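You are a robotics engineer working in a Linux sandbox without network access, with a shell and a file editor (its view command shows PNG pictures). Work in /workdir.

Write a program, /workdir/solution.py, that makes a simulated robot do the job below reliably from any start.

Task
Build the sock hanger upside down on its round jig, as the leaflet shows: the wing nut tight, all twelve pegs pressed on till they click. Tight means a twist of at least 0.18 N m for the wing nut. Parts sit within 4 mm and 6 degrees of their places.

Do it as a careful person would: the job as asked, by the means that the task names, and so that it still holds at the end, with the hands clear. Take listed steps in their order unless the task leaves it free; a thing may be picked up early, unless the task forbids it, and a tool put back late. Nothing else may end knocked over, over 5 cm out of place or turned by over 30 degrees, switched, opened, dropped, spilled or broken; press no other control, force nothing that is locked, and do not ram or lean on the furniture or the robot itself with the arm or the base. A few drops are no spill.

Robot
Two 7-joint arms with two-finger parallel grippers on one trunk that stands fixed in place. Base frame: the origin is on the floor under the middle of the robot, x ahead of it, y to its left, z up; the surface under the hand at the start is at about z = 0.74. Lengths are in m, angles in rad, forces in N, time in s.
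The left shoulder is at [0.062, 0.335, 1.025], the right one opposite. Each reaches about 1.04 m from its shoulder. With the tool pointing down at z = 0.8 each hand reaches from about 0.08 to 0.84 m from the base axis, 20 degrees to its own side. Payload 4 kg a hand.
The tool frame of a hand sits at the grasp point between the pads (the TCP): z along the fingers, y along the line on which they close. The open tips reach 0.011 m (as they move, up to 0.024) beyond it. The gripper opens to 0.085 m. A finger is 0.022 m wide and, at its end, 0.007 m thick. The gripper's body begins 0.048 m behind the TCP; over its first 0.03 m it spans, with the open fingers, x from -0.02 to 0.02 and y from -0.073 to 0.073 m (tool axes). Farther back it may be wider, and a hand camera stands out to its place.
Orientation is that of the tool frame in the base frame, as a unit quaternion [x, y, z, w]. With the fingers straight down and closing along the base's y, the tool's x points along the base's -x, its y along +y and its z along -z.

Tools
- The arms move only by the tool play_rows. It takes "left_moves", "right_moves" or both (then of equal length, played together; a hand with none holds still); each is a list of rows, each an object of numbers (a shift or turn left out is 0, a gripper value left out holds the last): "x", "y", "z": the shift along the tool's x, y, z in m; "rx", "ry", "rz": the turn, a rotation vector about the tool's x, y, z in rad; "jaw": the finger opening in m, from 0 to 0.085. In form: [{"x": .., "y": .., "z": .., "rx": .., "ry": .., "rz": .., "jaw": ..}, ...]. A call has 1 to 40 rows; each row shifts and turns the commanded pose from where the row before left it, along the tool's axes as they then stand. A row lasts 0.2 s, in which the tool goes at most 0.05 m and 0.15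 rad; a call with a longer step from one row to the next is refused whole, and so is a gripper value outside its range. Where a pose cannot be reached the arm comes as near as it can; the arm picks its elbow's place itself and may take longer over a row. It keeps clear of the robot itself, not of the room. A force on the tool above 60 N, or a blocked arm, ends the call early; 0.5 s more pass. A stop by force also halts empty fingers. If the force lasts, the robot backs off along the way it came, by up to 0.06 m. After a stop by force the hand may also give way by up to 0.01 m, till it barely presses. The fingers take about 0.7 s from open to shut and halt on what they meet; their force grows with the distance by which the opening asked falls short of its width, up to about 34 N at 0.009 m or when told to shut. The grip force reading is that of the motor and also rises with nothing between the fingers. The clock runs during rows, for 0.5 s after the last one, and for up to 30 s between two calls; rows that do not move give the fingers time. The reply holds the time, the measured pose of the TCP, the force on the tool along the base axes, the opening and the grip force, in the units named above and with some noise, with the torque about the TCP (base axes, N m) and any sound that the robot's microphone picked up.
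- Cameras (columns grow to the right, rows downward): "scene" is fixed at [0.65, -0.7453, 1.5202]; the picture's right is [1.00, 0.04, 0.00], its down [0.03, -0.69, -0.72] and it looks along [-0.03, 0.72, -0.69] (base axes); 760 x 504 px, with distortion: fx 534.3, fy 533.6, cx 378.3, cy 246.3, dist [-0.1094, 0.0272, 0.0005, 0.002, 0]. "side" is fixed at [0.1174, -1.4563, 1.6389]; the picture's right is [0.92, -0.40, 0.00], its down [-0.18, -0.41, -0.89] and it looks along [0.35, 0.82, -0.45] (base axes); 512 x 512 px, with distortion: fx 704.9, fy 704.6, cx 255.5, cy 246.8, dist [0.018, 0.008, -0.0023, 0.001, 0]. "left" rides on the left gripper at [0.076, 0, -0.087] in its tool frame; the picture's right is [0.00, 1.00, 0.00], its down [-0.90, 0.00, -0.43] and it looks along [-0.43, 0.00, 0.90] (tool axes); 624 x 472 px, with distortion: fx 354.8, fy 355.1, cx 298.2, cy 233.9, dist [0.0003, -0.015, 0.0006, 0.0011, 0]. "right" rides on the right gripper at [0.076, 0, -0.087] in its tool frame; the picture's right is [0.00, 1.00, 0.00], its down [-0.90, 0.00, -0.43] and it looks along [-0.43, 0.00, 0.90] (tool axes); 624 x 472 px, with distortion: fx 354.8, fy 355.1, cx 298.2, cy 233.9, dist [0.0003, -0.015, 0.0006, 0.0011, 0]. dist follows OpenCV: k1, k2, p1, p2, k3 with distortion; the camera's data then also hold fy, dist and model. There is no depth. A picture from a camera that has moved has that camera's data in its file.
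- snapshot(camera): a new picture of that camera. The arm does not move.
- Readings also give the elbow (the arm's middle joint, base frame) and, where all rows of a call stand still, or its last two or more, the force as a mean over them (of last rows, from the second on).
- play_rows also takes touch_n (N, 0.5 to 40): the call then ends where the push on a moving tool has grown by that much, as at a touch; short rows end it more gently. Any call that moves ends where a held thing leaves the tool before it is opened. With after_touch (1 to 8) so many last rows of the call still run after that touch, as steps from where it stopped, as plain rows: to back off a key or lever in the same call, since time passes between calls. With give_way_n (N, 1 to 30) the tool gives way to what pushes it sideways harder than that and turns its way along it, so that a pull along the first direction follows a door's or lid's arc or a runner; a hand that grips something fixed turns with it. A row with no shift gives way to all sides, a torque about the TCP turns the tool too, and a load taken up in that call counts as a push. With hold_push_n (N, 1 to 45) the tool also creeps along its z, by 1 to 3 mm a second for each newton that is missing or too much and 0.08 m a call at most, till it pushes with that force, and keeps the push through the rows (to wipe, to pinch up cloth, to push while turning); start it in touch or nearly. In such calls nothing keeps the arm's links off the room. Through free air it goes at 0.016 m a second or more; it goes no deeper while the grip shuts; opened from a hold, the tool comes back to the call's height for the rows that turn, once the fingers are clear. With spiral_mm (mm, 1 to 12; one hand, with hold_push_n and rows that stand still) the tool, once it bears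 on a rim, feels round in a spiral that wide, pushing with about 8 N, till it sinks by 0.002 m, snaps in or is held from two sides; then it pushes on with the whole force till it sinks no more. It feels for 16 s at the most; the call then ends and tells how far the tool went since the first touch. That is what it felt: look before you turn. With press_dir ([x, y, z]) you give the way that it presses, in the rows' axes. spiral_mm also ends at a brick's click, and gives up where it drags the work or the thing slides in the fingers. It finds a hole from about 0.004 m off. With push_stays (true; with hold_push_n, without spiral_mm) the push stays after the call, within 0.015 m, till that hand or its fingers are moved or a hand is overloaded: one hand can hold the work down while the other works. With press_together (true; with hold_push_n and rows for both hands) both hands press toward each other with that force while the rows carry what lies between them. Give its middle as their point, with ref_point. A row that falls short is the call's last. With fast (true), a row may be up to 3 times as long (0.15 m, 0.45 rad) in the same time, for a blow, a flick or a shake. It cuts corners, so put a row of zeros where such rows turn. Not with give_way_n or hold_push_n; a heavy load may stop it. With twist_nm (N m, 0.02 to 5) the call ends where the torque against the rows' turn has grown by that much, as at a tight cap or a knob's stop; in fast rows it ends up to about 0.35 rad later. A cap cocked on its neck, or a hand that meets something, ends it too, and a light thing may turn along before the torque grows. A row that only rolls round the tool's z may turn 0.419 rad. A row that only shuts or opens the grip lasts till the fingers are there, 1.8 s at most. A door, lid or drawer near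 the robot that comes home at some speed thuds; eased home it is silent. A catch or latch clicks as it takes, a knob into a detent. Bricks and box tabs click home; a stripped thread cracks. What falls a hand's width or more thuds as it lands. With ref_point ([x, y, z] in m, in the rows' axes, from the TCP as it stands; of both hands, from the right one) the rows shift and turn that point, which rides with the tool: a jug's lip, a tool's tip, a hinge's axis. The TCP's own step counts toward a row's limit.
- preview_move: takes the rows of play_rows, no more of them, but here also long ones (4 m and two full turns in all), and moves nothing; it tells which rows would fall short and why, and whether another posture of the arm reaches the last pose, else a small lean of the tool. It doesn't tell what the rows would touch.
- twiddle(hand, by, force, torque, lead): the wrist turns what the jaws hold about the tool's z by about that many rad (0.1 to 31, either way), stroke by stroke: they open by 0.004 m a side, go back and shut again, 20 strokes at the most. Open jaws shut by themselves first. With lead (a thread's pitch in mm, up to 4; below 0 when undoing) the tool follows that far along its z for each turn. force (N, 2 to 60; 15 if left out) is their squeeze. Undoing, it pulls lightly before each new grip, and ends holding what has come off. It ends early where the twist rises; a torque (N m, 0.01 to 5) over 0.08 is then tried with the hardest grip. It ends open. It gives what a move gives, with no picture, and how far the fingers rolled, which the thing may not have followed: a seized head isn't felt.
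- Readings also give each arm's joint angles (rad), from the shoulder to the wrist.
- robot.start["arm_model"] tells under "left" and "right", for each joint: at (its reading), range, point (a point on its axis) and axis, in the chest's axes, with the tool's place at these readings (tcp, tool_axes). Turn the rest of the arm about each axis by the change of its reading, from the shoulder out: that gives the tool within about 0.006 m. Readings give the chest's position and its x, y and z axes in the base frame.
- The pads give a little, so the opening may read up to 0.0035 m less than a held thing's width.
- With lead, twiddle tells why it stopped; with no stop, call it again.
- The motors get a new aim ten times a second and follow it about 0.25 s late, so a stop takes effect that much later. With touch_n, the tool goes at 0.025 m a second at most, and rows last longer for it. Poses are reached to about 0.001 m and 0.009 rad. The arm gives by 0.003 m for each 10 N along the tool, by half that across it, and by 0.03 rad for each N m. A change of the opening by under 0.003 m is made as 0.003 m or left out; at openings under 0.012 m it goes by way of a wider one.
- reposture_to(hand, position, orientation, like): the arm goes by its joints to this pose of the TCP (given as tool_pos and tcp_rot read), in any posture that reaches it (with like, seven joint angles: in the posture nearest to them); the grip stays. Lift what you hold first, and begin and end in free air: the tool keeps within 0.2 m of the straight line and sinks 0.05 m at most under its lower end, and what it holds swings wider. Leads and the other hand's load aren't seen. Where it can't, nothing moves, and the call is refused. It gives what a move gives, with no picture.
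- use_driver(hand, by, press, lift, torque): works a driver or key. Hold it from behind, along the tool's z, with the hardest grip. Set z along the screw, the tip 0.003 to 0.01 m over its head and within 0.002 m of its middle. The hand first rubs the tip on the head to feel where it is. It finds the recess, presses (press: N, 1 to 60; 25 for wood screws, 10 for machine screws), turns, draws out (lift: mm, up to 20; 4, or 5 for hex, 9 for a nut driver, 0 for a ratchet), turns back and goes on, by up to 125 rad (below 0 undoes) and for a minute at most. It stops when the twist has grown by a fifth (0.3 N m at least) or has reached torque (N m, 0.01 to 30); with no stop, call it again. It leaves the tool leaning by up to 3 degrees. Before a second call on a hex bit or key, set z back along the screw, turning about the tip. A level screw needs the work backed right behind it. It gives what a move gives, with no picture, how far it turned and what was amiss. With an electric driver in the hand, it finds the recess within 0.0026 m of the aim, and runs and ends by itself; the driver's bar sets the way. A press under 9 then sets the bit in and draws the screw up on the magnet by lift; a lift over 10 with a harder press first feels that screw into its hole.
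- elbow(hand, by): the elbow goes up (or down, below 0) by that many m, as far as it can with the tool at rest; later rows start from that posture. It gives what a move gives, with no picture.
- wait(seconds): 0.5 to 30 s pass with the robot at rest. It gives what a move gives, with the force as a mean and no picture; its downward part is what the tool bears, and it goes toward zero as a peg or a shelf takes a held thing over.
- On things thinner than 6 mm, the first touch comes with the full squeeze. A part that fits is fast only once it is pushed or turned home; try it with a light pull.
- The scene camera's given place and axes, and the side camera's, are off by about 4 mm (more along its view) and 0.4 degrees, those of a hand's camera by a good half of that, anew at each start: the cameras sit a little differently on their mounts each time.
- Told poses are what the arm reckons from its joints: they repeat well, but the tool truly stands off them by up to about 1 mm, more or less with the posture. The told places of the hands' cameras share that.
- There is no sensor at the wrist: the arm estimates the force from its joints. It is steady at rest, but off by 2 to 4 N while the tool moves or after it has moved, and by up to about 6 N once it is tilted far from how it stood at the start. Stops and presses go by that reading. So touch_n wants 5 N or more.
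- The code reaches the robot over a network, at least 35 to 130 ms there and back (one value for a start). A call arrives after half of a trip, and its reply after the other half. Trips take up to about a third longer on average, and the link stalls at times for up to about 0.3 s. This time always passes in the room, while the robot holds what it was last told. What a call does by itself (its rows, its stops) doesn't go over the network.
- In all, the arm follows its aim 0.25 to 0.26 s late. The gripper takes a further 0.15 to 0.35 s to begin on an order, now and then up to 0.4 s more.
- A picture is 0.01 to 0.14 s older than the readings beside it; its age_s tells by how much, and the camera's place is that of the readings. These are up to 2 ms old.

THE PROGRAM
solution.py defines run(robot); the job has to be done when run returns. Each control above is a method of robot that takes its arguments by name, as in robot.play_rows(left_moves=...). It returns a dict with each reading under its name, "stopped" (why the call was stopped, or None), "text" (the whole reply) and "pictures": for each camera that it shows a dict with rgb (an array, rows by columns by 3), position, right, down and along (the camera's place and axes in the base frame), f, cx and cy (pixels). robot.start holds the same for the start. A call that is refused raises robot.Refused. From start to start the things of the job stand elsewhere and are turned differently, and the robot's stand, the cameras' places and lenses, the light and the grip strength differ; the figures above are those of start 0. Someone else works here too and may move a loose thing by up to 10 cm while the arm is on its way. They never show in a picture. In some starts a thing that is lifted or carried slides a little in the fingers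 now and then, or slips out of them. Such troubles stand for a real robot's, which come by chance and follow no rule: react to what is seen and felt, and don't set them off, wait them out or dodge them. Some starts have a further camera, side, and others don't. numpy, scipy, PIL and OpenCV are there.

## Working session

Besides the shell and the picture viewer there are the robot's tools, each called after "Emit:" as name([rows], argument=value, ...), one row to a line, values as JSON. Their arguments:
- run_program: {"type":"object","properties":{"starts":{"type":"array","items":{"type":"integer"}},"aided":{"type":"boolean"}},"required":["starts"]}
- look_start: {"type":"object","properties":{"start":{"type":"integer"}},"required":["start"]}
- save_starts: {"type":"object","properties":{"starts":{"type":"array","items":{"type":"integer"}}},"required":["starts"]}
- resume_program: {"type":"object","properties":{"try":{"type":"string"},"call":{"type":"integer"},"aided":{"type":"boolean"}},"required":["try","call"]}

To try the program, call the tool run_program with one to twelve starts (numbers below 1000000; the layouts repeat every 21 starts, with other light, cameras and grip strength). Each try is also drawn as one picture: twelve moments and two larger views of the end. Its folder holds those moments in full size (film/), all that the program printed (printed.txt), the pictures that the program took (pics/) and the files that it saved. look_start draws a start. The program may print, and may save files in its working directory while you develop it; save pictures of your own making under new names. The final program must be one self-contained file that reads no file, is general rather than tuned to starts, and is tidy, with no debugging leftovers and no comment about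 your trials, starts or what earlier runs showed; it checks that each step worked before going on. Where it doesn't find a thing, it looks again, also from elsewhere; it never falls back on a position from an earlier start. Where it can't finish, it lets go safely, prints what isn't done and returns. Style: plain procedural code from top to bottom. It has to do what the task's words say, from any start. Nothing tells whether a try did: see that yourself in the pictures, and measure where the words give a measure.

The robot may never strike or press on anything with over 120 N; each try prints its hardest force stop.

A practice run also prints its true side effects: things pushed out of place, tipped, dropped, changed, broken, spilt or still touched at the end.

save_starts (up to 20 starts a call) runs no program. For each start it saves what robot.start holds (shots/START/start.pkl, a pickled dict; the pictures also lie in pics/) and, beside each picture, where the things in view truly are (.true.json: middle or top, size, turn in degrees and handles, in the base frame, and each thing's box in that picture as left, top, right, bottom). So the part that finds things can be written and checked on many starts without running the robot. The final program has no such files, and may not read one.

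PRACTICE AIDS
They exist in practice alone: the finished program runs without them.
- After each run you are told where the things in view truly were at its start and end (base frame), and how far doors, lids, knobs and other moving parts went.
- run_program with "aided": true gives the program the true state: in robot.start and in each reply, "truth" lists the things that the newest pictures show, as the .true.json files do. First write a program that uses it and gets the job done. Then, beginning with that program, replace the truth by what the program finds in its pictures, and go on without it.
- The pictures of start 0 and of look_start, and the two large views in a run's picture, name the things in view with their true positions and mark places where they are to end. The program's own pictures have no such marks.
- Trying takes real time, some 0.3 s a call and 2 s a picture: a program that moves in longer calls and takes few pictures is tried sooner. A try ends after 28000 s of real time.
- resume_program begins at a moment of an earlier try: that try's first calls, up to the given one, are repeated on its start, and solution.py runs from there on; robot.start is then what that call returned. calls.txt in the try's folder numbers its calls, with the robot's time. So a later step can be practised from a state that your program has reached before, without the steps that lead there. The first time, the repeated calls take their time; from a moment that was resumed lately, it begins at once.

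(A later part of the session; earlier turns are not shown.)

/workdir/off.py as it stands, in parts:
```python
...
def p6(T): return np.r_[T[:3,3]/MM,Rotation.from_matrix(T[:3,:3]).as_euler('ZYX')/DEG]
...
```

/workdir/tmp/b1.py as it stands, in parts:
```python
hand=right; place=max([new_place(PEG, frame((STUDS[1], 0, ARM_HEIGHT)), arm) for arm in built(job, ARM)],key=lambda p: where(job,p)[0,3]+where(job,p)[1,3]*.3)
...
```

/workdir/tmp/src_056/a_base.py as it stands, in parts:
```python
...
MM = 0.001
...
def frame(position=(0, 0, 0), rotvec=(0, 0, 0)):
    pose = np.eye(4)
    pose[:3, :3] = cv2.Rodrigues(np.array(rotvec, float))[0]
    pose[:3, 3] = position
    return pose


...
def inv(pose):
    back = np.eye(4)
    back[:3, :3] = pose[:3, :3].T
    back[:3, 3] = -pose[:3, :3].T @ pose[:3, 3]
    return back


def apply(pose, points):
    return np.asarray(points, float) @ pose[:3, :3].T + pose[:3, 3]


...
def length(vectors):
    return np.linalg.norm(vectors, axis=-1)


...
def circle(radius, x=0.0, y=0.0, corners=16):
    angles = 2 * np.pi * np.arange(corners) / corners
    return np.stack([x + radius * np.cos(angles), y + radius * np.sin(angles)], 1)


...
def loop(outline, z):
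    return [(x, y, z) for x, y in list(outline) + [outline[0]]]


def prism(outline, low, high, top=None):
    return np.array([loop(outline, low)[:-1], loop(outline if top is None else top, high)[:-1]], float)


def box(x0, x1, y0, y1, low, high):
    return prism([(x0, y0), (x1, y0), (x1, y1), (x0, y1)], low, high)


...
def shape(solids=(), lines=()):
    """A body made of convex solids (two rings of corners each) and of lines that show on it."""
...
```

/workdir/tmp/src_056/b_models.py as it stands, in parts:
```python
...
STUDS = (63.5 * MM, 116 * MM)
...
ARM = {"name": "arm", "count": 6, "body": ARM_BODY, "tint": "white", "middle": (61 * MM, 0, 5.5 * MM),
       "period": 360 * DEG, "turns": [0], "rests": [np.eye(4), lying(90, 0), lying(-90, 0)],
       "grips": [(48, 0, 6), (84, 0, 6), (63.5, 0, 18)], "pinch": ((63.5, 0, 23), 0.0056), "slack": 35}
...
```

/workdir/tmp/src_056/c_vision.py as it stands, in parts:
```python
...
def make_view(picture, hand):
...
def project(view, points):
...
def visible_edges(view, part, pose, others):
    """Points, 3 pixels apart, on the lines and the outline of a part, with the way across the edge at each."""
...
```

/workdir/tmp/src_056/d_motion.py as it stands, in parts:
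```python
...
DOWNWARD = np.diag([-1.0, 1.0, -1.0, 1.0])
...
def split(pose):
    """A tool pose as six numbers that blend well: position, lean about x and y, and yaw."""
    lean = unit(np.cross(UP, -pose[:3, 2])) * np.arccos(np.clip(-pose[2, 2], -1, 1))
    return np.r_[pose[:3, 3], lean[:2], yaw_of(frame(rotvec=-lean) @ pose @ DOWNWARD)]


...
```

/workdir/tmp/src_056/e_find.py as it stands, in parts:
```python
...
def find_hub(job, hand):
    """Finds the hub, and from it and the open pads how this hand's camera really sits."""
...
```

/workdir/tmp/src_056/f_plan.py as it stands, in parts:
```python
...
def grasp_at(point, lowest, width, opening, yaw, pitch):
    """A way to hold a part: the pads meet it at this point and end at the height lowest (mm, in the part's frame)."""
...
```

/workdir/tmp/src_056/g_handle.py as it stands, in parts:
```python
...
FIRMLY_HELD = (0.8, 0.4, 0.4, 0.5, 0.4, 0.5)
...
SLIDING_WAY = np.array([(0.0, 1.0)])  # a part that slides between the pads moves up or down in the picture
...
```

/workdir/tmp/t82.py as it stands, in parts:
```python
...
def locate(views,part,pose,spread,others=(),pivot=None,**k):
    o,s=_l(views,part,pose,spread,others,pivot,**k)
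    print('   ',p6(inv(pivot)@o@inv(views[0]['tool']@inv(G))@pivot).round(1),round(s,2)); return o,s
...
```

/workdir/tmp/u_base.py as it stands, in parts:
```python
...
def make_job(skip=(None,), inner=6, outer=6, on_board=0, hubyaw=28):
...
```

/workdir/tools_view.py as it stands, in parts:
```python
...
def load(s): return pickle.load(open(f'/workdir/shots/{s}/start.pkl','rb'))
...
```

```bash
cd /workdir && ls runs/*/trace.pkl | wc -l; ls runs/*/trace.pkl | tail -30; ls runs/*/log.txt | wc -l; cat off.py tmp/u_base.py; df -h . | tail -1; grep -n "held" runs/051_start139/log.txt | head -30
```

```text
32
runs/009_start0/trace.pkl
runs/010_start0/trace.pkl
runs/011_start0/trace.pkl
runs/012_start0/trace.pkl
runs/013_start0/trace.pkl
runs/014_start0/trace.pkl
runs/015_start0/trace.pkl
runs/016_start0/trace.pkl
runs/017_start0/trace.pkl
runs/018_start0/trace.pkl
runs/020_start10/trace.pkl
runs/021_start19/trace.pkl
runs/021_start4/trace.pkl
runs/026_start1/trace.pkl
runs/028_start8/trace.pkl
runs/031_start53/trace.pkl
runs/032_start53/trace.pkl
runs/034_start64/trace.pkl
runs/035_start64/trace.pkl
runs/037_start84/trace.pkl
runs/039_start88/trace.pkl
runs/040_start88/trace.pkl
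runs/043_start108/trace.pkl
runs/044_start108/trace.pkl
runs/045_start98/trace.pkl
runs/050_start130/trace.pkl
runs/052_start139/trace.pkl
runs/053_start139/trace.pkl
runs/054_start139/trace.pkl
runs/055_start139/trace.pkl
152
import sys,glob,pickle,time,json
import numpy as np
np.set_printoptions(precision=2,suppress=True,linewidth=170)
for f in sorted(glob.glob('/workdir/src/[a-y]_*.py')): exec(compile(open(f).read(),f,'exec'))
from tools_view import shots,sheet,load
def overlay(view,items,s=2,pad=20,size=None,whole=False):
    L=[visible_edges(view,p,pose,[(view['fingers'],view['tool'],False)]*(p is not PADS)+list(o))['where'] for p,pose,o in items]
    raw=view['raw']; P=np.concatenate(L+[np.zeros((0,2))])
    if whole or not len(P): x0,y0,x1,y1=0,0,raw.shape[1],raw.shape[0]
    else: x0,y0=np.maximum(P.min(0)-pad,0).astype(int); x1,y1=np.minimum(P.max(0)+pad,raw.shape[1::-1]).astype(int)
    if size: s=size/max(x1-x0,y1-y0)
    im=cv2.resize(raw[y0:y1,x0:x1],None,fx=s,fy=s,interpolation=cv2.INTER_CUBIC)
    for pts,col in zip(L,[(0,255,0),(255,0,255),(0,255,255),(255,255,0)]*20):
        for p in pts: cv2.circle(im,tuple(np.round(((p-[x0,y0]+0.5)*s-0.5)*16).astype(int)),13,col,-1,cv2.LINE_AA,4)
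    return im
def mkv(c,err=np.eye(4)):
    v=make_view(c,{'mount error':err,'opening':c['w']}); v['raw']=c['rgb']; return v
def p6(T): return np.r_[T[:3,3]/MM,Rotation.from_matrix(T[:3,:3]).as_euler('ZYX')/DEG]
_CONST={k:v for k,v in list(globals().items()) if isinstance(v,dict) and k.isupper()}
_CONST.update({k+'.body':v['body'] for k,v in list(_CONST.items()) if 'body' in v})
def unp(f):
    class U(pickle.Unpickler):
        def persistent_load(self,k): return None if k=='robot' else _CONST.get(k)
    return U(open(f,'rb')).load()
def trace(run): return unp(glob.glob(f'/workdir/runs/{run}*/trace.pkl')[0])
def tview(T,i):
    c,err,w,_=T['views'][i]; v=make_view(c,{'mount error':err,'opening':w}); v['raw']=c['rgb']; return v
exec(open('/workdir/off.py').read())
class R: pass
robot=R(); robot.start=pickle.load(open('/workdir/shots/0/start.pkl','rb'))
def make_job(skip=(None,), inner=6, outer=6, on_board=0, hubyaw=28):
    job=new_job(robot); job['hand']=job['right']
    job['hub']=frame((0.6853,0,0.8225))@spin(hubyaw*DEG)
    arms=[new_place(ARM, spin(k*60*DEG)@frame((PIN_RADIUS,0,0))) for k in range(6)]
    job['built']=arms+[new_place(COVER, frame(ARM_HEIGHT*UP)),new_place(NUT, frame(NUT_SEAT*UP))]
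    job['built']+=[new_place(PEG, frame((STUDS[0],0,ARM_HEIGHT)),a) for a in arms[:inner]]
    job['built']+=[new_place(PEG, frame((STUDS[1],0,ARM_HEIGHT)),a) for k,a in enumerate(arms[:outer]) if k not in skip]
    spots=[(x,y,0.7505) for y in (-0.362,-0.314,-0.266,-0.218) for x in (0.555,0.61,0.665)]
    job['board']=[(BOARD_PATCH,frame(s)) for s in spots]
    job['loose']=[{'part':PEG,'pose':frame(s)@spin(90*DEG),'merit':1} for s in spots[:on_board]]
    job['ceiling']=job['hub'][2,3]+ARM_HEIGHT+PEG_HEIGHT+0.008
    return job,arms
def lay(job,part,x,y,yaw,rest):
    t={'part':part,'pose':spin(yaw*DEG)@part['rests'][rest],'merit':1}
    t['pose']=frame(np.array([x,y,0.74])-np.r_[middle_of(t)[:2],bottom_of(t)])@t['pose']
    job['loose'].append(t); return t
/dev/vda        252G  3.5G   78G   5% /
54:  39   fit#1 v14 arm held [686.   21.6 866.4  90.1   0.2  -0.2] d [-0.8  0.2 -0.1 -0.1  0.1  0. ] share 0.89
57:  41   fit#2 v15 arm held [686.1  20.8 838.   90.1   0.1  -0.2] d [-0.2 -0.2 -0.   0.1 -0.1 -0. ] share 0.96
60:  43   fit#3 v16 arm held [685.   21.5 836.9  90.1  -0.2   0.3] d [-0.  -0.  -0.   0.  -0.1  0. ] share 1.00
64:  45   fit#4 v17 arm held [685.3  21.  822.2  90.   -0.3  -0.2] d [-0.  -0.  -0.   0.  -0.2 -0. ] share 0.99
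86:  59   fit#7 v20 arm held [ 668.1  -10.5  866.9 -150.2   -0.1    0.2] d [ 0.2 -0.2 -0.   0.1  0.  -0. ] share 0.70
87:  59   fit#8 v20 arm held [ 669.    -9.9  868.7 -149.9    3.7    0.2] d [ 0.9  0.   1.4 -0.2  3.8  0. ] share 0.53
88:  59   fit#9 v20 arm held [ 657.5  -18.6  839.1 -153.5  -53.     2.4] d [ 11.1   0.1  -7.1   3.2 -52.9  -2.2] share 0.22
89:  59   fit#10 v20 arm held [ 668.2  -10.5  867.4 -150.2    0.1    0.2] d [ 0.3 -0.1 -0.4  0.1 12.2 -0. ] share 0.73
90:  59   fit#11 v20 arm held [ 648.4  -23.7  844.4 -154.   -50.3    2.5] d [ -0.8  -0.4 -12.2   3.1 -38.2  -2. ] share 0.26
91:  59   fit#12 v20 arm held [ 669.8   -9.4  869.1 -149.6    8.8    0.2] d [ 1.4  0.2  5.4 -0.4 -3.1  0. ] share 0.59
92:  59   fit#13 v20 arm held [ 669.8   -9.5  869.1 -149.7    8.7    0.2] d [ 1.4  0.2  5.2 -0.4 -3.3  0. ] share 0.58
95:  61   fit#14 v21 arm held [ 667.1   -9.3  837.4 -150.1   -0.     0.2] d [-0.1  0.1 -0.  -0.2  0.   0. ] share 0.94
98:  63   fit#15 v22 arm held [ 667.9  -10.8  837.4 -151.1   -0.    -0.5] d [ 0.  0. -0. -0.  0. -0.] share 0.91
101:  65   fit#16 v23 arm held [ 667.3   -9.5  838.  -150.6   -0.     0.2] d [ 0. -0. -0.  0.  0. -0.] share 0.96
105:  67   fit#17 v24 arm held [ 667.7  -10.3  823.  -150.6    0.2    0.2] d [-0.   0.  -0.  -0.   0.1  0. ] share 0.96
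127:  81   fit#20 v27 arm held [669.1  12.1 867.2 149.6   0.4   0.2] d [ 0.1  0.1  0.  -0.2  0.4  0. ] share 0.88
130:  83   fit#21 v28 arm held [667.6  10.9 837.6 149.5   0.   -0.1] d [-0.  -0.1 -0.   0.1  0.2 -0. ] share 0.98
134:  85   fit#22 v29 arm held [667.2  11.5 823.7 149.5  -0.3  -0.2] d [ 0.1 -0.   0.  -0.   0.  -0. ] share 1.00
156:  99   fit#25 v32 arm held [704.7 -10.1 864.9 -30.6  -0.2   0.1] d [ 0.6 -0.4  0.1  0.2  0.1  0. ] share 0.76
159: 101   fit#26 v33 arm held [703.1  -9.9 838.5 -30.    0.5  -0. ] d [ 0.1  0.2 -0.1 -0.2  0.2  0. ] share 0.93
163: 103   fit#27 v34 arm held [703.5 -10.1 822.3 -29.8   0.2   0.1] d [ 0.   0.1 -0.  -0.2  0.1 -0. ] share 0.63
164: 103   fit#28 v34 arm held [703.2  -9.9 822.8 -29.8   0.3   0.1] d [ 0.3  0.1 -0.5 -0.2  0.3 -0. ] share 0.64
165: 103   fit#29 v34 arm held [703.3  -9.9 822.7 -29.8   0.3   0.1] d [ 0.2  0.1 -0.3 -0.2  0.3 -0. ] share 0.67
166: 103   fit#30 v34 arm held [701.3  -8.4 819.8 -30.7  -8.9   0.3] d [ 2.7 -0.2 -6.   0.7  3.   0. ] share 0.24
167: 103   fit#31 v34 arm held [700.2  -7.8 819.5 -30.6  -8.1   0.2] d [ 4.1 -0.2 -5.4  0.6  3.9  0. ] share 0.34
168: 103   fit#32 v34 arm held [706.7 -12.4 828.1 -28.9   9.3  -0.1] d [-3.6  0.5  2.9 -1.1 -2.7 -0.1] share 0.35
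169: 103   fit#33 v34 arm held [709.8 -13.8 825.8 -29.8   3.1   0.1] d [-7.5  0.1  1.  -0.2 -9.  -0. ] share 0.33
206: 129   fit#37 v38 arm held [703.6  11.  863.4  30.   -0.4   0.3] d [ 0.3 -0.1  0.  -0.1 -0.1 -0.1] share 0.65
207: 129   fit#38 v38 arm held [706.3  12.6 861.4  29.9 -10.1   0.3] d [-2.7 -0.2 -5.3 -0.1 -9.8 -0. ] share 0.66
208: 129   fit#39 v38 arm held [704.7  11.6 862.5  30.3  -3.8   0.2] d [-1.   0.  -1.6 -0.4 -3.5 -0. ] share 0.72
```

```bash
cd /workdir && cat > tmp/t90.py <<'EOF'
import glob,re,numpy as np,collections
np.set_printoptions(precision=1,suppress=True,linewidth=200)
pat=re.compile(r'^\s*(\d+)\s+fit#\d+ v(\d+) (.+?) held \[(.*?)\] d \[(.*?)\] share ([\d.]+)')
tot=collections.Counter()
for f in sorted(glob.glob('runs/*/log.txt')):
    run=f.split('/')[1]
    if int(run[:3])<22: continue
    S=collections.OrderedDict()
    for l in open(f):
        m=pat.match(l)
        if m: S.setdefault(int(m[2]),[]).append((int(m[1]),m[3],np.array(m[4].split(),float),np.array(m[5].split(),float),float(m[6])))
    keys=list(S)
    for i,k in enumerate(keys):
        L=S[k]; tot[L[0][1]]+=1
        if len(L)==7:
            j=1+int(np.argmax([x[4] for x in L[1:]])); b=L[j]
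            seed=(0,0,-12,-12,12,12)[j-1]
            if b[4]>max(0.7,L[0][4]+0.2):
                nxt=[ (S[q][0][4], S[q][0][3][4]) for q in keys[i+1:i+3]]
                print(run,L[0][0],L[0][1],'firm',L[0][4],'slid',b[4],'seed',seed,'d',b[3][[0,2]],'pitch',round(b[3][4]+seed,1),'next',[(float(a),float(c)) for a,c in nxt])
print(tot)
EOF
python tmp/t90.py
```

```text
022_start19 516 peg firm 0.29 slid 0.81 seed 12 d [ 1.2 -1.7] pitch 1.7 next [(0.5, -0.4), (0.4, 0.2)]
022_start19 532 peg firm 0.4 slid 0.73 seed 0 d [ 2.4 -2.2] pitch 0.4 next [(0.64, -0.3), (0.61, -0.3)]
023_start2 535 peg firm 0.55 slid 0.76 seed 0 d [ 0.6 -0.9] pitch 0.1 next [(0.85, 0.2), (0.96, 0.1)]
023_start5 455 peg firm 0.52 slid 0.85 seed 0 d [ 1.4 -2.3] pitch 0.3 next [(0.74, -0.4), (0.63, -0.1)]
023_start5 484 peg firm 0.46 slid 0.76 seed 0 d [ 0.9 -1.2] pitch 0.0 next [(0.97, -0.0), (0.96, 0.1)]
024_start1 47 arm firm 0.55 slid 0.89 seed 0 d [-0.9  1.7] pitch 5.3 next [(0.97, 0.0), (0.97, 0.0)]
024_start1 65 arm firm 0.53 slid 0.84 seed -12 d [-1.2 -0. ] pitch 1.5 next [(0.98, 0.1), (0.95, 0.1)]
024_start11 80 arm firm 0.59 slid 0.88 seed 0 d [ 2.2 -0.8] pitch 3.9 next [(0.95, 0.0), (0.98, -0.2)]
024_start7 128 arm firm 0.51 slid 0.9 seed 12 d [-2.9  0.4] pitch 5.0 next [(0.9, -0.2), (0.96, -0.0)]
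024_start8 116 arm firm 0.48 slid 0.83 seed 12 d [-3.9 -0.8] pitch 0.2 next [(0.75, -0.0), (0.63, -0.0)]
024_start9 120 arm firm 0.45 slid 0.98 seed 12 d [-4.1  1. ] pitch 4.8 next [(0.88, -0.0), (0.97, 0.0)]
025_start10 337 peg firm 0.64 slid 0.91 seed 0 d [-2.6  3.9] pitch 1.0 next [(0.93, -0.0), (0.94, 0.2)]
025_start28 537 peg firm 0.59 slid 0.82 seed -12 d [2.1 0.1] pitch 9.3 next [(0.93, 0.5), (0.61, 0.1)]
025_start28 560 peg firm 0.61 slid 0.82 seed 12 d [ 5.1 -3.3] pitch 10.2 next [(0.95, 0.3), (0.76, 0.2)]
025_start30 45 arm firm 0.57 slid 0.87 seed 0 d [ 0.2 -1.6] pitch 4.7 next [(0.95, -0.1), (0.99, -0.2)]
025_start32 29 arm firm 0.53 slid 0.83 seed -12 d [-1.3  1.9] pitch 3.1 next [(0.97, 0.1), (1.0, -0.1)]
025_start34 381 peg firm 0.7 slid 1.0 seed 0 d [-2.3  3.5] pitch 0.8 next [(0.98, -0.1), (0.93, 0.1)]
025_start35 124 arm firm 0.61 slid 0.97 seed 12 d [-3.8  0.3] pitch 3.5 next [(0.96, -0.0), (0.96, 0.1)]
025_start35 458 peg firm 0.7 slid 1.0 seed 0 d [-2.7  3.7] pitch 0.9 next [(0.95, -0.1), (0.88, 0.3)]
025_start35 608 peg firm 0.58 slid 0.83 seed 12 d [ 2.9 -0.7] pitch 9.8 next [(0.82, 0.3), (0.86, 0.2)]
027_start15 169 arm firm 0.31 slid 0.94 seed 0 d [-1.8 -0.1] pitch 0.4 next [(0.96, 0.1), (0.98, 0.0)]
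027_start35 143 arm firm 0.61 slid 0.86 seed 12 d [-2.3  5.4] pitch 7.0 next [(0.84, -0.0), (0.36, 0.1)]
027_start36 156 arm firm 0.2 slid 0.95 seed 0 d [-1.2  2.1] pitch 2.3 next [(0.98, 0.1), (0.72, 0.1)]
027_start36 252 wing nut firm 0.7 slid 0.92 seed 0 d [-1.8  2.3] pitch 1.4 next [(0.97, -0.1), (0.98, 0.1)]
027_start38 38 arm firm 0.51 slid 0.82 seed -12 d [-1.8 -6. ] pitch -10.0 next [(0.88, 0.0), (0.98, 0.2)]
027_start38 129 arm firm 0.52 slid 0.98 seed -12 d [-1.1  1.1] pitch 4.3 next [(0.84, 0.1), (0.8, 0.1)]
027_start38 199 arm firm 0.48 slid 0.81 seed 0 d [-1.7  0.6] pitch 2.8 next [(0.96, -0.1), (0.97, -0.1)]
027_start8 545 peg firm 0.37 slid 0.89 seed 0 d [ 0.5 -0.8] pitch -4.7 next [(0.89, -0.0), (0.9, 0.0)]
029_start38 114 arm firm 0.53 slid 0.91 seed -12 d [-1.1  0.4] pitch 5.0 next [(0.97, 0.2), (1.0, -0.0)]
029_start44 103 arm firm 0.34 slid 0.84 seed 0 d [-1.5  2.1] pitch 2.4 next [(0.95, 0.3), (0.9, 0.0)]
029_start46 93 arm firm 0.51 slid 0.77 seed 0 d [-2.7  0.4] pitch 0.6 next [(0.94, -0.0), (0.9, -0.0)]
029_start49 50 arm firm 0.52 slid 0.85 seed 0 d [-2.3  0.9] pitch 1.9 next [(0.97, 0.2), (1.0, -0.3)]
029_start49 86 arm firm 0.67 slid 0.89 seed -12 d [-0.2 -3.5] pitch 0.1 next [(0.96, 0.0), (0.9, -0.1)]
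030_start50 40 arm firm 0.43 slid 0.79 seed 0 d [-3.3  2.7] pitch 3.8 next [(0.83, 0.1), (0.37, -0.2)]
030_start51 57 arm firm 0.61 slid 0.82 seed 0 d [1.9 0.1] pitch 4.5 next [(0.9, -0.1), (1.0, -0.3)]
030_start51 175 arm firm 0.44 slid 0.83 seed -12 d [-2.8  1.4] pitch 0.5 next [(0.95, 0.1), (0.77, 0.1)]
030_start55 180 arm firm 0.31 slid 0.93 seed 0 d [-1.   2.4] pitch 3.6 next [(0.96, 0.0), (0.96, 0.1)]
030_start56 91 arm firm 0.55 slid 0.88 seed -12 d [-1.9  0.2] pitch 1.6 next [(0.98, -0.2), (0.99, -0.2)]
030_start60 38 arm firm 0.26 slid 0.72 seed 12 d [-0.7  1.8] pitch 3.7 next [(0.82, 0.1), (0.84, 0.1)]
036_start76 175 arm firm 0.4 slid 0.91 seed -12 d [-2.7  2.9] pitch 3.4 next [(0.96, 0.0), (0.51, 0.2)]
036_start79 40 arm firm 0.65 slid 0.88 seed 12 d [-4.   1.3] pitch 1.2 next [(0.98, -0.0), (0.78, 0.1)]
038_start88 97 arm firm 0.54 slid 0.92 seed -12 d [-1.   0.2] pitch 4.3 next [(0.97, 0.3), (0.97, 0.2)]
038_start95 75 arm firm 0.68 slid 0.89 seed -12 d [1.5 0. ] pitch 3.0 next [(0.99, -0.1), (0.98, -0.1)]
038_start97 183 arm firm 0.53 slid 0.97 seed 12 d [-4.7  1.7] pitch 4.2 next [(0.88, 0.0), (0.94, 0.0)]
041_start100 40 arm firm 0.55 slid 0.88 seed 0 d [-3.1  4.2] pitch 3.0 next [(0.95, 0.2), (0.98, 0.2)]
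041_start106 53 arm firm 0.69 slid 0.89 seed 0 d [-0.6  4.3] pitch 1.5 next [(0.97, -0.1), (0.97, -0.2)]
041_start98 158 arm firm 0.42 slid 0.97 seed 12 d [-3.9  1. ] pitch 4.9 next [(0.95, 0.0), (0.97, 0.0)]
051_start138 154 arm firm 0.49 slid 0.97 seed 0 d [-1.1 -0.2] pitch 4.9 next [(0.96, 0.1), (0.91, 0.1)]
051_start139 159 arm firm 0.35 slid 0.94 seed 0 d [-2.7  1.1] pitch 0.0 next [(0.96, 0.1), (0.97, 0.0)]
051_start145 58 arm firm 0.66 slid 0.95 seed 0 d [ 1.5 -0.8] pitch 3.9 next [(0.97, 0.0), (0.97, -0.0)]
Counter({'peg': 3481, 'arm': 2634, 'cover': 405, 'wing nut': 399})
```

```bash
cd /workdir && python tmp/t82.py; grep -n "def fitting_grasps" -A22 src/f_plan.py; grep -n "def grasp_at" -A14 src/f_plan.py
```

```text
[684.36  -1.5  823.21  29.86   0.     0.  ]
53
    [-2.3  0.2 -0.1 -0.1  0.2  0. ] 0.8
  -> [683.6  20.1 867.9  89.8   0.4  -0.1]
76
    [ 0.8  0.1  0.   0.2 -0.  -0. ] 0.36
    [-3.   0.3  2.4 -0.3  6.5  0. ] 0.6
    [ 10.5   0.5  -6.4   4.  -73.8  -3.5] 0.29
    [ 0.1  0.2  0.  -0.3  6.7 -0. ] 0.32
    [  5.6  -0.2  -9.8   3.2 -52.2  -2.2] 0.03
    [-2.8  0.3  4.7 -0.4  8.9  0. ] 0.54
    [-2.8  0.3  4.7 -0.4  8.9  0. ] 0.56
  -> [ 667.3  -12.5  865.6 -150.9    0.     0.1]
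100
    [-0.3  0.1  0.1 -0.2  0.2  0. ] 0.5
    [-1.4  0.2  2.3 -0.3  5.5  0. ] 0.73
    [-1.4  0.1  2.2 -0.3  5.6  0. ] 0.74
    [-1.4  0.2  2.1 -0.3  5.3 -0. ] 0.77
    [  0.   -1.3 -13.9   1.8 -19.8  -0.6] 0.83
    [-1.3  0.2  7.1 -0.4  9.6  0. ] 0.73
    [-1.3  0.2  7.1 -0.4  9.6  0. ] 0.71
  -> [661.   10.2 865.6 147.4 -20.    0.8]
102
    [  1.9  -0.4 -13.6   0.5 -20.    0.3] 0.93
  -> [669.5   7.8 844.5 151.2   0.1  -0.6]
104
    [  2.   -0.3 -13.3  -0.  -19.9   0.6] 1.0
  -> [667.4   7.2 844.5 150.    0.6  -0.1]
113
    [  2.   -0.2 -13.   -0.2 -19.9   0.7] 1.0
  -> [667.    7.9 843.6 149.8   0.3  -0. ]
18:def fitting_grasps(part):
19-    """The grasps by which a part can be put in its place, the best first."""
20-    if part is ARM:
21-        return [grasp_at((48, 0, 6), 2, 0.0128, opening, 0, pitch) for opening in (0.032, 0.022) for pitch in (-5, 5, 15, 20)]
22-    if part is COVER:
23-        return [grasp_at((0, 0, 5), 1.5, 0.053, 0.072, yaw, pitch) for pitch in (-10, -20, -28) for yaw in range(0, 360, 15)]
24-    if part is NUT:
25-        return [grasp_at((0, 0, 10), 1.5, 0.0175, 0.036, yaw, 0) for yaw in (0, 180)]
26-    return [grasp_at((0, 0, 56), 43, 0.0114, 0.028, yaw, pitch) for pitch in (-15, -25, -32, -38) for yaw in (0, 180)]
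27-
28-
29-def rough_grasps(thing):
30-    """Grasps from all sides on a thing as it lies, roomy and deep ones first. They only serve to move it."""
31-    pose, dots = thing["pose"], apply(thing["pose"], thing["part"]["body"]["dots"]) / MM
32-    yaws = yaw_of(pose) + np.arange(0, 360, 15) * DEG
33-    for (depth, room), grip in itertools.product(((6.3, 13), (6.3, 7), (3.5, 9)), thing["part"]["grips"]):
34-        point = apply(pose, np.array(grip) * MM) / MM
35-        lowest = max(bottom_of(thing) / MM + 1.5, point[2] - depth)
36-        seen = [turned((dots - point)[dots[:, 2] > lowest, :2], -yaw) for yaw in yaws]
37-        spans = [np.r_[0, flat[np.abs(flat[:, 0]) < 11, 1]] for flat in seen]
38-        widths = np.array([np.ptp(span) for span in spans])
39-        squeezed = minimum_filter1d(widths, 5, mode="wrap")
40-        for k, pitch in itertools.product(np.argsort(widths), (-15, -30, 0, -45, 15, -60)):
9:def grasp_at(point, lowest, width, opening, yaw, pitch):
10-    """A way to hold a part: the pads meet it at this point and end at the height lowest (mm, in the part's frame)."""
11-    aside = 3.5 * np.clip(pitch / 15, -1, 1) * (point[2] - lowest < 8)
12-    depth = (point[2] - lowest - (8.5 - abs(aside)) * abs(np.sin(pitch * DEG))) / np.cos(pitch * DEG)
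13-    contact = np.array([aside * MM, 0, tip_length(width) - depth * MM])
14-    return {"grasp": hand_pose(np.array(point) * MM, yaw * DEG, pitch * DEG) @ frame(-contact),
15-            "contact": contact, "width": width, "opening": opening, "give": 3.5 * MM}
16-
17-
18-def fitting_grasps(part):
19-    """The grasps by which a part can be put in its place, the best first."""
20-    if part is ARM:
21-        return [grasp_at((48, 0, 6), 2, 0.0128, opening, 0, pitch) for opening in (0.032, 0.022) for pitch in (-5, 5, 15, 20)]
22-    if part is COVER:
23-        return [grasp_at((0, 0, 5), 1.5, 0.053, 0.072, yaw, pitch) for pitch in (-10, -20, -28) for yaw in range(0, 360, 15)]
```

View /workdir/tmp/s154b.png

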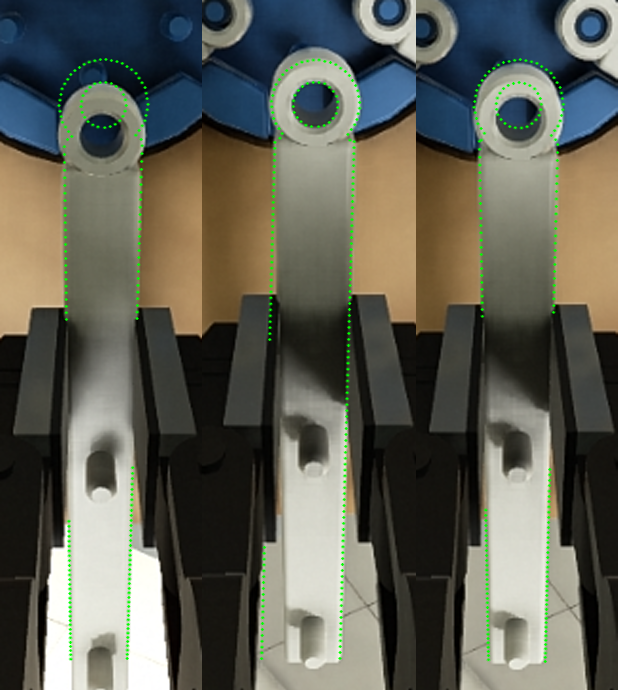

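```bash
cd /workdir && awk '$1>=36 && $1<=50' runs/027_start38/log.txt | cut -c1-200; for r in 022_start19 024_start1 024_start9 027_start38 030_start60 036_start76 041_start100 051_start138 051_start145; do ls runs/$r | tr '\n' ' ' | cut -c1-100; echo; done
```

```text
  36     play l 7 [725.  260.4 803.5  90.2  -5.   -0.3] F [-2.7, -0.8, -0.7] Mz -0.06 w 12.9 j7 1.354 t 91.2 W139   
  37     play l 9 [683.7  68.2 892.8  90.1  -4.9  -0.1] F [-2.3, -0.8, 0.2] Mz 0.09 w 12.9 j7 1.086 t 93.6 W142   
  38   fit#1 v14 arm held [682.9  19.2 866.6  90.1  -0.1  -0.2] d [ 0.   0.3  0.  -0.1 -0.   0. ] share 0.51
  38   fit#2 v14 arm held [683.1  23.2 864.2  90.8  -9.9  -0.3] d [-1.9  0.7 -5.7 -0.8 -9.8  0.2] share 0.81
  38   fit#3 v14 arm held [683.1  23.2 864.2  90.8  -9.5  -0.3] d [-1.9  0.7 -5.4 -0.8 -9.4  0.2] share 0.81
  38   fit#4 v14 arm held [683.2  22.4 858.6  90.8 -13.2  -0.3] d [-0.4  0.6 -2.7 -0.8 -1.1  0.2] share 0.66
  38   fit#5 v14 arm held [683.1  23.3 864.3  90.8 -10.1  -0.3] d [-1.8  0.7 -6.  -0.8  2.   0.2] share 0.82
  38   fit#6 v14 arm held [683.   19.  869.2  89.7   8.6  -0.2] d [-0.5 -0.   4.6  0.2 -3.3  0. ] share 0.69
  38   fit#7 v14 arm held [683.   18.5 869.9  89.6  10.7  -0.2] d [-0.  -0.1  5.8  0.4 -1.2 -0. ] share 0.71
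  38   hub v14 [684.2  -0.6  30. ] [] s 9
  39     play l 7 [685.4  67.9 863.3  89.5 -14.4   0.2] F [-2.6, -1.4, 6.1] Mz 0.27 w 13.3 j7 1.168 t 96.0 W146   
  40   fit#8 v15 arm held [684.4  17.9 842.5  90.2  -0.6   0.3] d [ 0.9 -0.3  0.   0.   0.  -0.1] share 0.88
  40   hub v15 [684.4  -0.4  29.8] [] s 9
  41     play l 4 [685.7  69.4 859.1  89.1 -15.3  -0.1] F [-2.8, -3.0, 6.0] Mz 0.33 w 12.9 j7 1.183 t 97.8 W149   
  42   fit#9 v16 arm held [684.2  18.3 839.2  89.4   0.5  -0.1] d [ 0.8 -0.2  0.1  0.4  0.2 -0.2] share 0.98
  42   hub v16 [684.1  -0.5  29.8] [] s 9
  43     play l 4 [685.7  71.9 857.5  89.  -15.   -0.4] F [-2.3, -3.1, 5.0] Mz 0.22 w 12.9 j7 1.183 t 99.5 W152   
  44   fit#10 v17 arm held [684.1  20.9 837.7  89.2   0.4  -0.2] d [ 0.1 -0.1  0.1  0.2  0.2 -0.1] share 1.00
  44   hub v17 [684.1  -0.4  29.9] [] s 9
  44   lined True [ 0.4 14.5  0.8]
  45     play l 3 [686.2  72.9 849.5  89.6 -14.4  -0.3] F [-4.1, -0.6, 13.7] Mz 0.27 w 12.9 j7 1.173 t 101.4 W156 {'touch_n': 14}  
  46   fit#11 v18 arm held [685.3  21.9 828.7  89.6  -0.4  -0.2] d [ 0.1 -0.   0.2  0.1 -0.3 -0. ] share 0.96
  46   hub v18 [684.9   0.4  29.6] [] s 8
  46 > line_up left arm
  47     play l 4 [684.8  74.3 881.2  89.9 -14.9   0.2] F [-3.0, -0.5, -1.0] Mz 0.09 w 13.3 j7 1.171 t 103.1 W159   
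  48   fit#12 v19 arm held [683.7  23.  860.6  89.9  -0.1   0.4] d [ 0.   0.1  0.2 -0.2 -0.2  0.1] share 0.95
  48   hub v19 [684.2   1.9  32.5] [] s 9
  49     play l 5 [682.5  73.6 858.9  92.4 -15.2  -0.2] F [-2.3, -1.5, 0.8] Mz 0.24 w 12.9 j7 1.127 t 105.0 W162   
  50   fit#13 v20 arm held [683.9  22.5 838.   92.5  -0.   -0. ] d [-0.1 -0.1  0.1  0.1 -0.2 -0.1] share 0.96
  50   hub v20 [684.4   1.8  32.4] [] s 9
  50   lined True [ 0.4 14.8  0.1]
calls.txt film.png job_0007_hub.pkl job_0012_hub.pkl job_0024_survey.pkl job_0031_fetch.pkl job_0066

calls.txt film.png job_0007_hub.pkl job_0012_hub.pkl job_0020_survey.pkl job_0027_fetch.pkl job_0045

calls.txt film.png job_0007_hub.pkl job_0012_hub.pkl job_0020_survey.pkl job_0027_fetch.pkl job_0045

calls.txt film.png job_0007_hub.pkl job_0015_hunt.pkl job_0015_survey.pkl job_0020_hub.pkl job_0028_

calls.txt film.png job_0006_hub.pkl job_0014_hunt.pkl job_0014_survey.pkl job_0019_hub.pkl job_0027_

calls.txt film.png job_0006_hub.pkl job_0014_hunt.pkl job_0014_survey.pkl job_0019_hub.pkl job_0027_

calls.txt film.png job_0006_hub.pkl job_0014_hunt.pkl job_0014_survey.pkl job_0019_hub.pkl job_0028_

calls.txt film.png job_0006_hub.pkl job_0014_hunt.pkl job_0014_survey.pkl job_0020_hub.pkl job_0029_

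calls.txt film.png job_0006_hub.pkl job_0014_hunt.pkl job_0014_survey.pkl job_0020_hub.pkl job_0028_
```

```bash
cd /workdir && ls runs/056_start154/pics | head -40 | tr '\n' ' '; echo; cat runs/056_start154/pics/100_left.json | head -c 900; echo; sed -n 30,48p runs/056_start154/calls.txt | cut -c1-160; grep -n "def find_hub" -B2 -A48 src/e_find.py
```

```text
000_left.json 000_left.png 000_right.json 000_right.png 000_scene.json 000_scene.png 000_side.json 000_side.png 003_left.json 003_left.png 005_left.json 005_left.png 008_left.json 008_left.png 010_left.json 010_left.png 013_left.json 013_left.png 016_left.json 016_left.png 018_left.json 018_left.png 023_right.json 023_right.png 025_right.json 025_right.png 029_right.json 029_right.png 032_right.json 032_right.png 035_right.json 035_right.png 037_right.json 037_right.png 042_left.json 042_left.png 053_left.json 053_left.png 055_left.json 055_left.png 
{"position": [0.6832, -0.0022, 0.988], "right": [-0.5102, -0.8601, 0.0051], "down": [-0.8037, 0.4788, 0.3533], "along": [-0.3064, 0.1762, -0.9354], "f": 354.8, "cx": 298.2, "cy": 233.9, "fy": 355.1, "dist": [0.0003, -0.015, 0.0006, 0.0011, 0], "model": "radial", "age_s": 0.032}
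30 83.9 s play_rows
31 84.0 s snapshot
32 85.3 s play_rows
33 87.5 s play_rows
34 88.7 s play_rows
35 90.0 s play_rows
36 91.7 s play_rows
37 93.3 s play_rows
38 94.8 s play_rows
39 97.1 s play_rows
40 97.2 s snapshot
41 98.8 s play_rows
42 98.8 s snapshot
43 100.3 s play_rows
44 100.4 s snapshot
45 102.0 s play_rows
46 102.1 s snapshot
47 103.3 s play_rows
48 104.5 s play_rows
6-
7-
8:def find_hub(job, hand):
9-    """Finds the hub, and from it and the open pads how this hand's camera really sits."""
10-    floor = job["table"] + JIG_HEIGHT
11-    guesses = [job["hub"][:2, 3]] * 2 if "hub" in job else []
12-    for x, y in guesses + [(0.68, 0), (0.62, 0.15), (0.62, -0.15), (0.78, 0), (0.55, 0)]:
13-        places = [job["hub"]] if guesses else likely_places(
14-            look_from(job, hand, np.array([x, y, floor]), 0.3), HUB_DISC, np.eye(4), floor, [])
15-        guesses = guesses[1:]
16-        if not places:
17-            continue
18-        views = [look_from(job, hand, places[0][:3, 3], 0.17, swing * DEG) for swing in (-50, 50)]
19-        hub, _ = max((locate(views[:1], HUB, places[0] @ spin(turn * DEG), (4, 4, 8, 0.2, 0.2, 6), widths=(20, 10, 5, 2))
20-                      for turn in range(0, 60, 12)), key=best_fit)
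21-
22-        def frames(x):
23-            return [frame(six[:3] * MM, six[3:] * DEG) for six in x.reshape(-1, 6)]
24-
25-        def poses_for(x):
26-            shift, mount, *slack = frames(x)
27-            return ([view["tool"] @ inv(error @ mount) @ inv(view["tool"]) @ hub @ shift for view, error in zip(views, slack)]
28-                    + [view["tool"] @ inv(mount) for view in views])
29-
30-        sights = [(view, HUB, [(view["fingers"], view["tool"], False)]) for view in views] + [(view, PADS, []) for view in views]
31-        spread = np.r_[3, 3, 3, 0.1, 0.1, 3, 2.5, 2.5, 2.5, 0.3, 0.3, 0.3, [0.3, 0.3, 0.3, 0.1, 0.1, 0.05] * 2]
32-        x, shares, _ = fit(sights, poses_for, spread, (28, 18, 10, 5, 3, 2, 2))
33-        if shares.min() > GOOD_FIT:
34-            shift, hand["mount error"], *_ = frames(x)
35-            job["hub"] = frame((hub @ shift)[:3, 3]) @ spin(yaw_of(hub @ shift))
36-            job["table"] = job["hub"][2, 3] - JIG_HEIGHT
37-            job["ceiling"] = job["hub"][2, 3] + BOLT_TOP + 0.008
38-            return
39-    raise Stuck("the hub was not found")
40-
41-
42-def new_place(part, seat, on=None):
43-    """A place for a part, on the hub or on another part; play is how the part stands off it once it is in."""
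44-    return {"part": part, "seat": seat, "on": on, "play": np.eye(4)}
45-
46-
47-def where(job, place):
48-    return where(job, place["on"]) @ place["seat"] @ place["play"] if place else job["hub"]
49-
50-
51-def built(job, part):
52-    return [place for place in job["built"] if place["part"] is part]
53-
54-
55-def built_bodies(job, besides=None):
56-    return [(place["part"]["body"], where(job, place)) for place in without(job["built"], besides)]
```

```bash
cd /workdir && cat > tmp/t91.py <<'EOF'
exec(open('/workdir/tmp/u_base.py').read())
from PIL import Image
DATA=[]
for s in range(146,158):
    run=f'056_start{s}'
    def pic(i):
        f=glob.glob(f'/workdir/runs/{run}/pics/{i:03d}_left.png')[0]
        c=json.load(open(f[:-3]+'json')); c['rgb']=np.array(Image.open(f).convert('RGB')); return c
    ids=sorted(int(f.split('/')[-1].split('_')[0]) for f in glob.glob(f'/workdir/runs/{run}/pics/*_left.png'))[1:]
    job,arms=make_job(inner=0,outer=0); hand=job['left']; hand['opening']=0.085
    it=iter(ids)
    def look_from(*a,**k): return make_view(pic(next(it)),hand)
    job=dict(job,built=[]); del job['hub']; find_hub(job,hand); print(run,p6(job['hub']),p6(hand['mount error']))
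    seq=None
    for i in it:
        c=pic(i); v=make_view(c,hand); T=v['tool']; r=length(T[:2,3]-job['hub'][:2,3]); z=T[2,3]-job['hub'][2,3]
        near=0.03<r<0.07 and z<0.09
        if near and (seq is None or z<last+0.004):
            if seq is None: seq=dict(run=run,hub=job['hub'],err=hand['mount error'],pics=[]); DATA.append(seq)
            seq['pics'].append((i,c)); last=z
        elif near: last=-1
        else: seq=None
for d in DATA:
    print(d['run'],[(i,round((make_view(c,dict(hand))['tool'][2,3]-d['hub'][2,3])/MM),round(-p6(make_view(c,dict(hand))['tool']@DOWNWARD)[4])) for i,c in d['pics']])
pickle.dump(DATA,open('tmp/held.pkl','wb'))
EOF
python tmp/t91.py 2>&1 | cut -c1-170
```

```text
056_start146 [684.49   0.81 823.14  29.97   0.     0.  ] [-2.09 -0.03  5.45 -0.1  -0.02 -0.07]
056_start147 [683.9    0.59 822.9   30.01   0.     0.  ] [ 0.15  2.3  -3.89 -0.18  0.14 -0.05]
056_start148 [685.52   1.04 823.13  30.09   0.     0.  ] [ 1.37 -2.29  1.31  0.1   0.07 -0.08]
056_start149 [685.8   -0.64 823.33  29.96   0.     0.  ] [ 1.39 -1.55 -4.03  0.08  0.24 -0.19]
056_start150 [684.15  -0.69 822.82  30.08   0.     0.  ] [-1.6  -2.21 -2.15  0.26  0.08 -0.03]
056_start151 [684.21   0.89 822.77  30.14   0.     0.  ] [-3.88  1.93  3.25 -0.06  0.06  0.06]
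056_start152 [684.17   0.67 823.27  30.02   0.     0.  ] [ 0.03 -0.87 -1.57  0.02  0.18  0.03]
056_start153 [685.82   1.45 822.71  29.92   0.     0.  ] [-2.56  0.44  4.36 -0.   -0.37  0.07]
056_start154 [684.36  -1.5  823.21  29.86   0.     0.  ] [-2.84 -2.35  2.26  0.2  -0.21  0.04]
056_start155 [684.37  -0.31 822.82  30.05   0.     0.  ] [-0.71  1.89  1.    0.03 -0.02 -0.16]
056_start156 [685.55  -0.9  823.38  30.11   0.     0.  ] [-0.61 -0.46 -4.21  0.03  0.09  0.02]
056_start157 [683.67  -0.05 823.14  30.15   0.     0.  ] [0.26 0.65 1.24 0.04 0.02 0.08]
056_start146 [(53, 70, 15), (55, 41, 15), (58, 28, 15)]
056_start146 [(75, 69, 15), (77, 41, 15), (79, 28, 15)]
056_start146 [(97, 42, -5), (100, 27, -5)]
056_start146 [(117, 70, 15), (119, 41, 16), (121, 28, 16)]
056_start146 [(137, 71, -5), (139, 42, -5), (141, 27, -5)]
056_start146 [(170, 72, -5), (172, 41, -5), (174, 27, -5)]
056_start147 [(52, 69, -5), (54, 41, -5), (56, 27, -5)]
056_start147 [(73, 71, -5), (75, 42, -5), (78, 28, -5)]
056_start147 [(111, 69, 15), (113, 43, 15), (115, 43, 15), (117, 28, 15)]
056_start147 [(133, 71, 15), (135, 41, 15), (137, 42, 15), (139, 27, 16)]
056_start147 [(213, 70, 15), (215, 42, 15), (217, 41, 16), (219, 27, 15)]
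056_start147 [(256, 42, -5), (258, 29, -4)]
056_start148 [(73, 69, -5)]
056_start148 [(78, 41, -4), (80, 27, -5)]
056_start148 [(97, 71, -5), (99, 43, -5), (101, 43, -5)]
056_start148 [(120, 70, 15), (122, 43, 15), (124, 43, 15), (126, 28, 15)]
056_start148 [(143, 72, 15), (145, 43, 15), (147, 43, 15), (149, 28, 15)]
056_start148 [(188, 71, 15), (190, 42, 15), (192, 42, 15), (194, 27, 15)]
056_start149 [(53, 70, -5), (55, 41, -5), (58, 42, -5), (60, 27, -5)]
056_start149 [(77, 71, -4), (79, 42, -5), (82, 27, -5)]
056_start149 [(99, 69, 15), (101, 42, 15), (103, 42, 15), (106, 28, 16)]
056_start149 [(122, 70, 15), (124, 41, 15), (126, 28, 15)]
056_start149 [(210, 70, 15), (213, 43, 15), (215, 27, 15)]
056_start149 [(249, 71, -5), (251, 41, -5), (253, 26, -5)]
056_start150 [(52, 71, 15), (54, 43, 15), (57, 44, 15), (59, 28, 15)]
056_start150 [(76, 72, 15), (78, 43, 15), (80, 43, 15), (83, 28, 15)]
056_start150 [(100, 73, 15), (102, 42, 15), (104, 27, 15)]
056_start150 [(120, 71, -5), (122, 43, -5), (124, 28, -5)]
056_start150 [(143, 42, -5), (145, 27, -5)]
056_start150 [(193, 42, -5), (196, 27, -5)]
056_start151 [(53, 72, 15), (55, 43, 15), (58, 43, 16), (60, 27, 15)]
056_start151 [(77, 70, 15), (79, 42, 15), (81, 42, 15), (83, 28, 15)]
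056_start151 [(100, 71, 15), (102, 44, 15), (104, 28, 15)]
056_start151 [(145, 70, -5), (147, 41, -5), (149, 27, -4)]
056_start151 [(190, 43, -5), (192, 27, -5)]
056_start152 [(51, 71, -5), (53, 42, -5)]
056_start152 [(95, 70, 15), (97, 43, 15), (99, 43, 16), (102, 28, 16)]
056_start152 [(118, 70, 15), (120, 42, 15), (123, 31, 16)]
056_start152 [(139, 70, 15), (141, 44, 15), (143, 28, 15)]
056_start152 [(175, 70, -5), (177, 42, -5), (179, 27, -5)]
056_start153 [(51, 70, -5)]
056_start153 [(55, 43, -5), (58, 27, -5)]
056_start153 [(75, 72, 15), (77, 43, 15), (80, 29, 15)]
056_start153 [(97, 72, 15), (99, 44, 15), (101, 43, 14), (103, 44, 15), (105, 28, 15)]
056_start153 [(122, 72, 15), (124, 43, 15), (126, 44, 15), (128, 28, 15)]
056_start153 [(145, 72, -5)]
056_start153 [(187, 71, -5)]
056_start154 [(53, 71, -5), (55, 43, -5), (57, 42, -5), (59, 28, -5)]
056_start154 [(76, 69, -5), (78, 43, -5), (80, 42, -5), (83, 27, -5)]
056_start154 [(100, 72, -5), (102, 34, -25)]
056_start155 [(52, 70, -5), (54, 43, -5), (56, 27, -5)]
056_start155 [(74, 70, -5), (76, 41, -5), (78, 41, -4), (80, 30, -3)]
056_start155 [(97, 72, -5), (99, 42, -5), (102, 42, -5), (104, 28, -5)]
056_start155 [(121, 71, 15), (123, 44, 15), (125, 28, 15)]
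056_start155 [(141, 70, 15), (143, 43, 15), (145, 43, 14), (147, 43, 14), (149, 27, 15)]
056_start155 [(287, 71, 15), (289, 43, 15), (291, 31, 16)]
056_start156 [(52, 70, -5), (54, 42, -5), (56, 28, -5)]
056_start156 [(76, 42, 0), (79, 32, -1)]
056_start156 [(125, 71, 15), (127, 42, 15), (129, 42, 15), (131, 28, 15)]
056_start156 [(147, 71, 15), (149, 42, 15), (151, 42, 16), (153, 42, 16), (155, 28, 15)]
056_start156 [(171, 71, 15), (173, 41, 15), (175, 41, 15), (177, 26, 15)]
056_start156 [(243, 41, -5), (245, 42, -5), (247, 41, -4), (249, 27, -5)]
056_start156 [(286, 69, -5), (288, 41, -4), (290, 41, -4), (292, 26, -5)]
056_start157 [(51, 72, 15), (53, 43, 15), (56, 28, 15)]
056_start157 [(73, 70, 15), (75, 43, 15), (77, 43, 15), (79, 28, 15)]
056_start157 [(96, 70, 15), (98, 43, 16), (100, 43, 16), (103, 28, 15)]
056_start157 [(119, 69, -5)]
056_start157 [(125, 27, -5)]
056_start157 [(141, 70, -5), (144, 42, -5), (146, 42, -5), (148, 28, -4)]
056_start157 [(177, 70, -5), (179, 41, -5), (182, 42, -5), (184, 26, -5)]
```

```bash
cd /workdir && sed -i 's/0.03<r<0.07/0.05<r<0.085/' tmp/t91.py && python tmp/t91.py 2>&1 | tail -n +13 | awk '{print}' | wc -l && cat > tmp/t92.py <<'EOF'
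exec(open('/workdir/tmp/u_base.py').read())
from PIL import Image
DATA=pickle.load(open('tmp/held.pkl','rb'))
studs=[prism(circle(2.8, x / MM, corners=12), 10.7, 19.9) for x in STUDS]
CL={'name':'arm','tint':'white','body':shape([prism(circle(7.05),10,10.7),box(5.5,129.7,-6.27,6.27,10,10.7),*studs],[loop(circle(3.6),10.3)]+[loop(circle(2.1,x/MM,corners=12),20.2) for x in STUDS])}
ims=[]
for d in DATA[::7][:10]:
    i,c=d['pics'][-1]; hand={'mount error':d['err'],'opening':0.0128}
    v=make_view(c,hand); v['raw']=c['rgb']
    p0=-p6(make_view(d['pics'][0][1],hand)['tool']@DOWNWARD)[4]
    hold=grasp_at((48,0,6),2,0.0128,0.032,0,min((-5,5,15,20),key=lambda p:abs(p-p0)))
    held,s=locate([v],ARM,v['tool']@inv(hold['grasp']),FIRMLY_HELD,pivot=v['tool']@frame(hold['contact']),widths=(6,3,2,2),ways=SLIDING_WAY)
    e=visible_edges(v,CL,held,[(v['fingers'],v['tool'],False)])
    col=[]
    for x in (0,63.5,116):
        cx,cy=project(v,apply(held,(x*MM,0,0.016 if x else 0.01))).astype(int); R=24; S=3.5
        P=np.pad(c['rgb'],((60,60),(60,60),(0,0)))
        im=cv2.resize(P[cy-R+60:cy+R+60,cx-R+60:cx+R+60],None,fx=S,fy=S,interpolation=cv2.INTER_CUBIC); im2=im.copy()
        for p in e['where']: cv2.circle(im2,tuple(np.round(((p-[cx-R,cy-R]+0.5)*S-0.5)*16).astype(int)),16,(0,255,0),-1,cv2.LINE_AA,4)
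        col+=[im,im2] if x else [im2]
    ims.append(np.concatenate(col))
Image.fromarray(np.concatenate(ims,1)).save('tmp/studs.png')
EOF
python tmp/t92.py
```

```text
70
```

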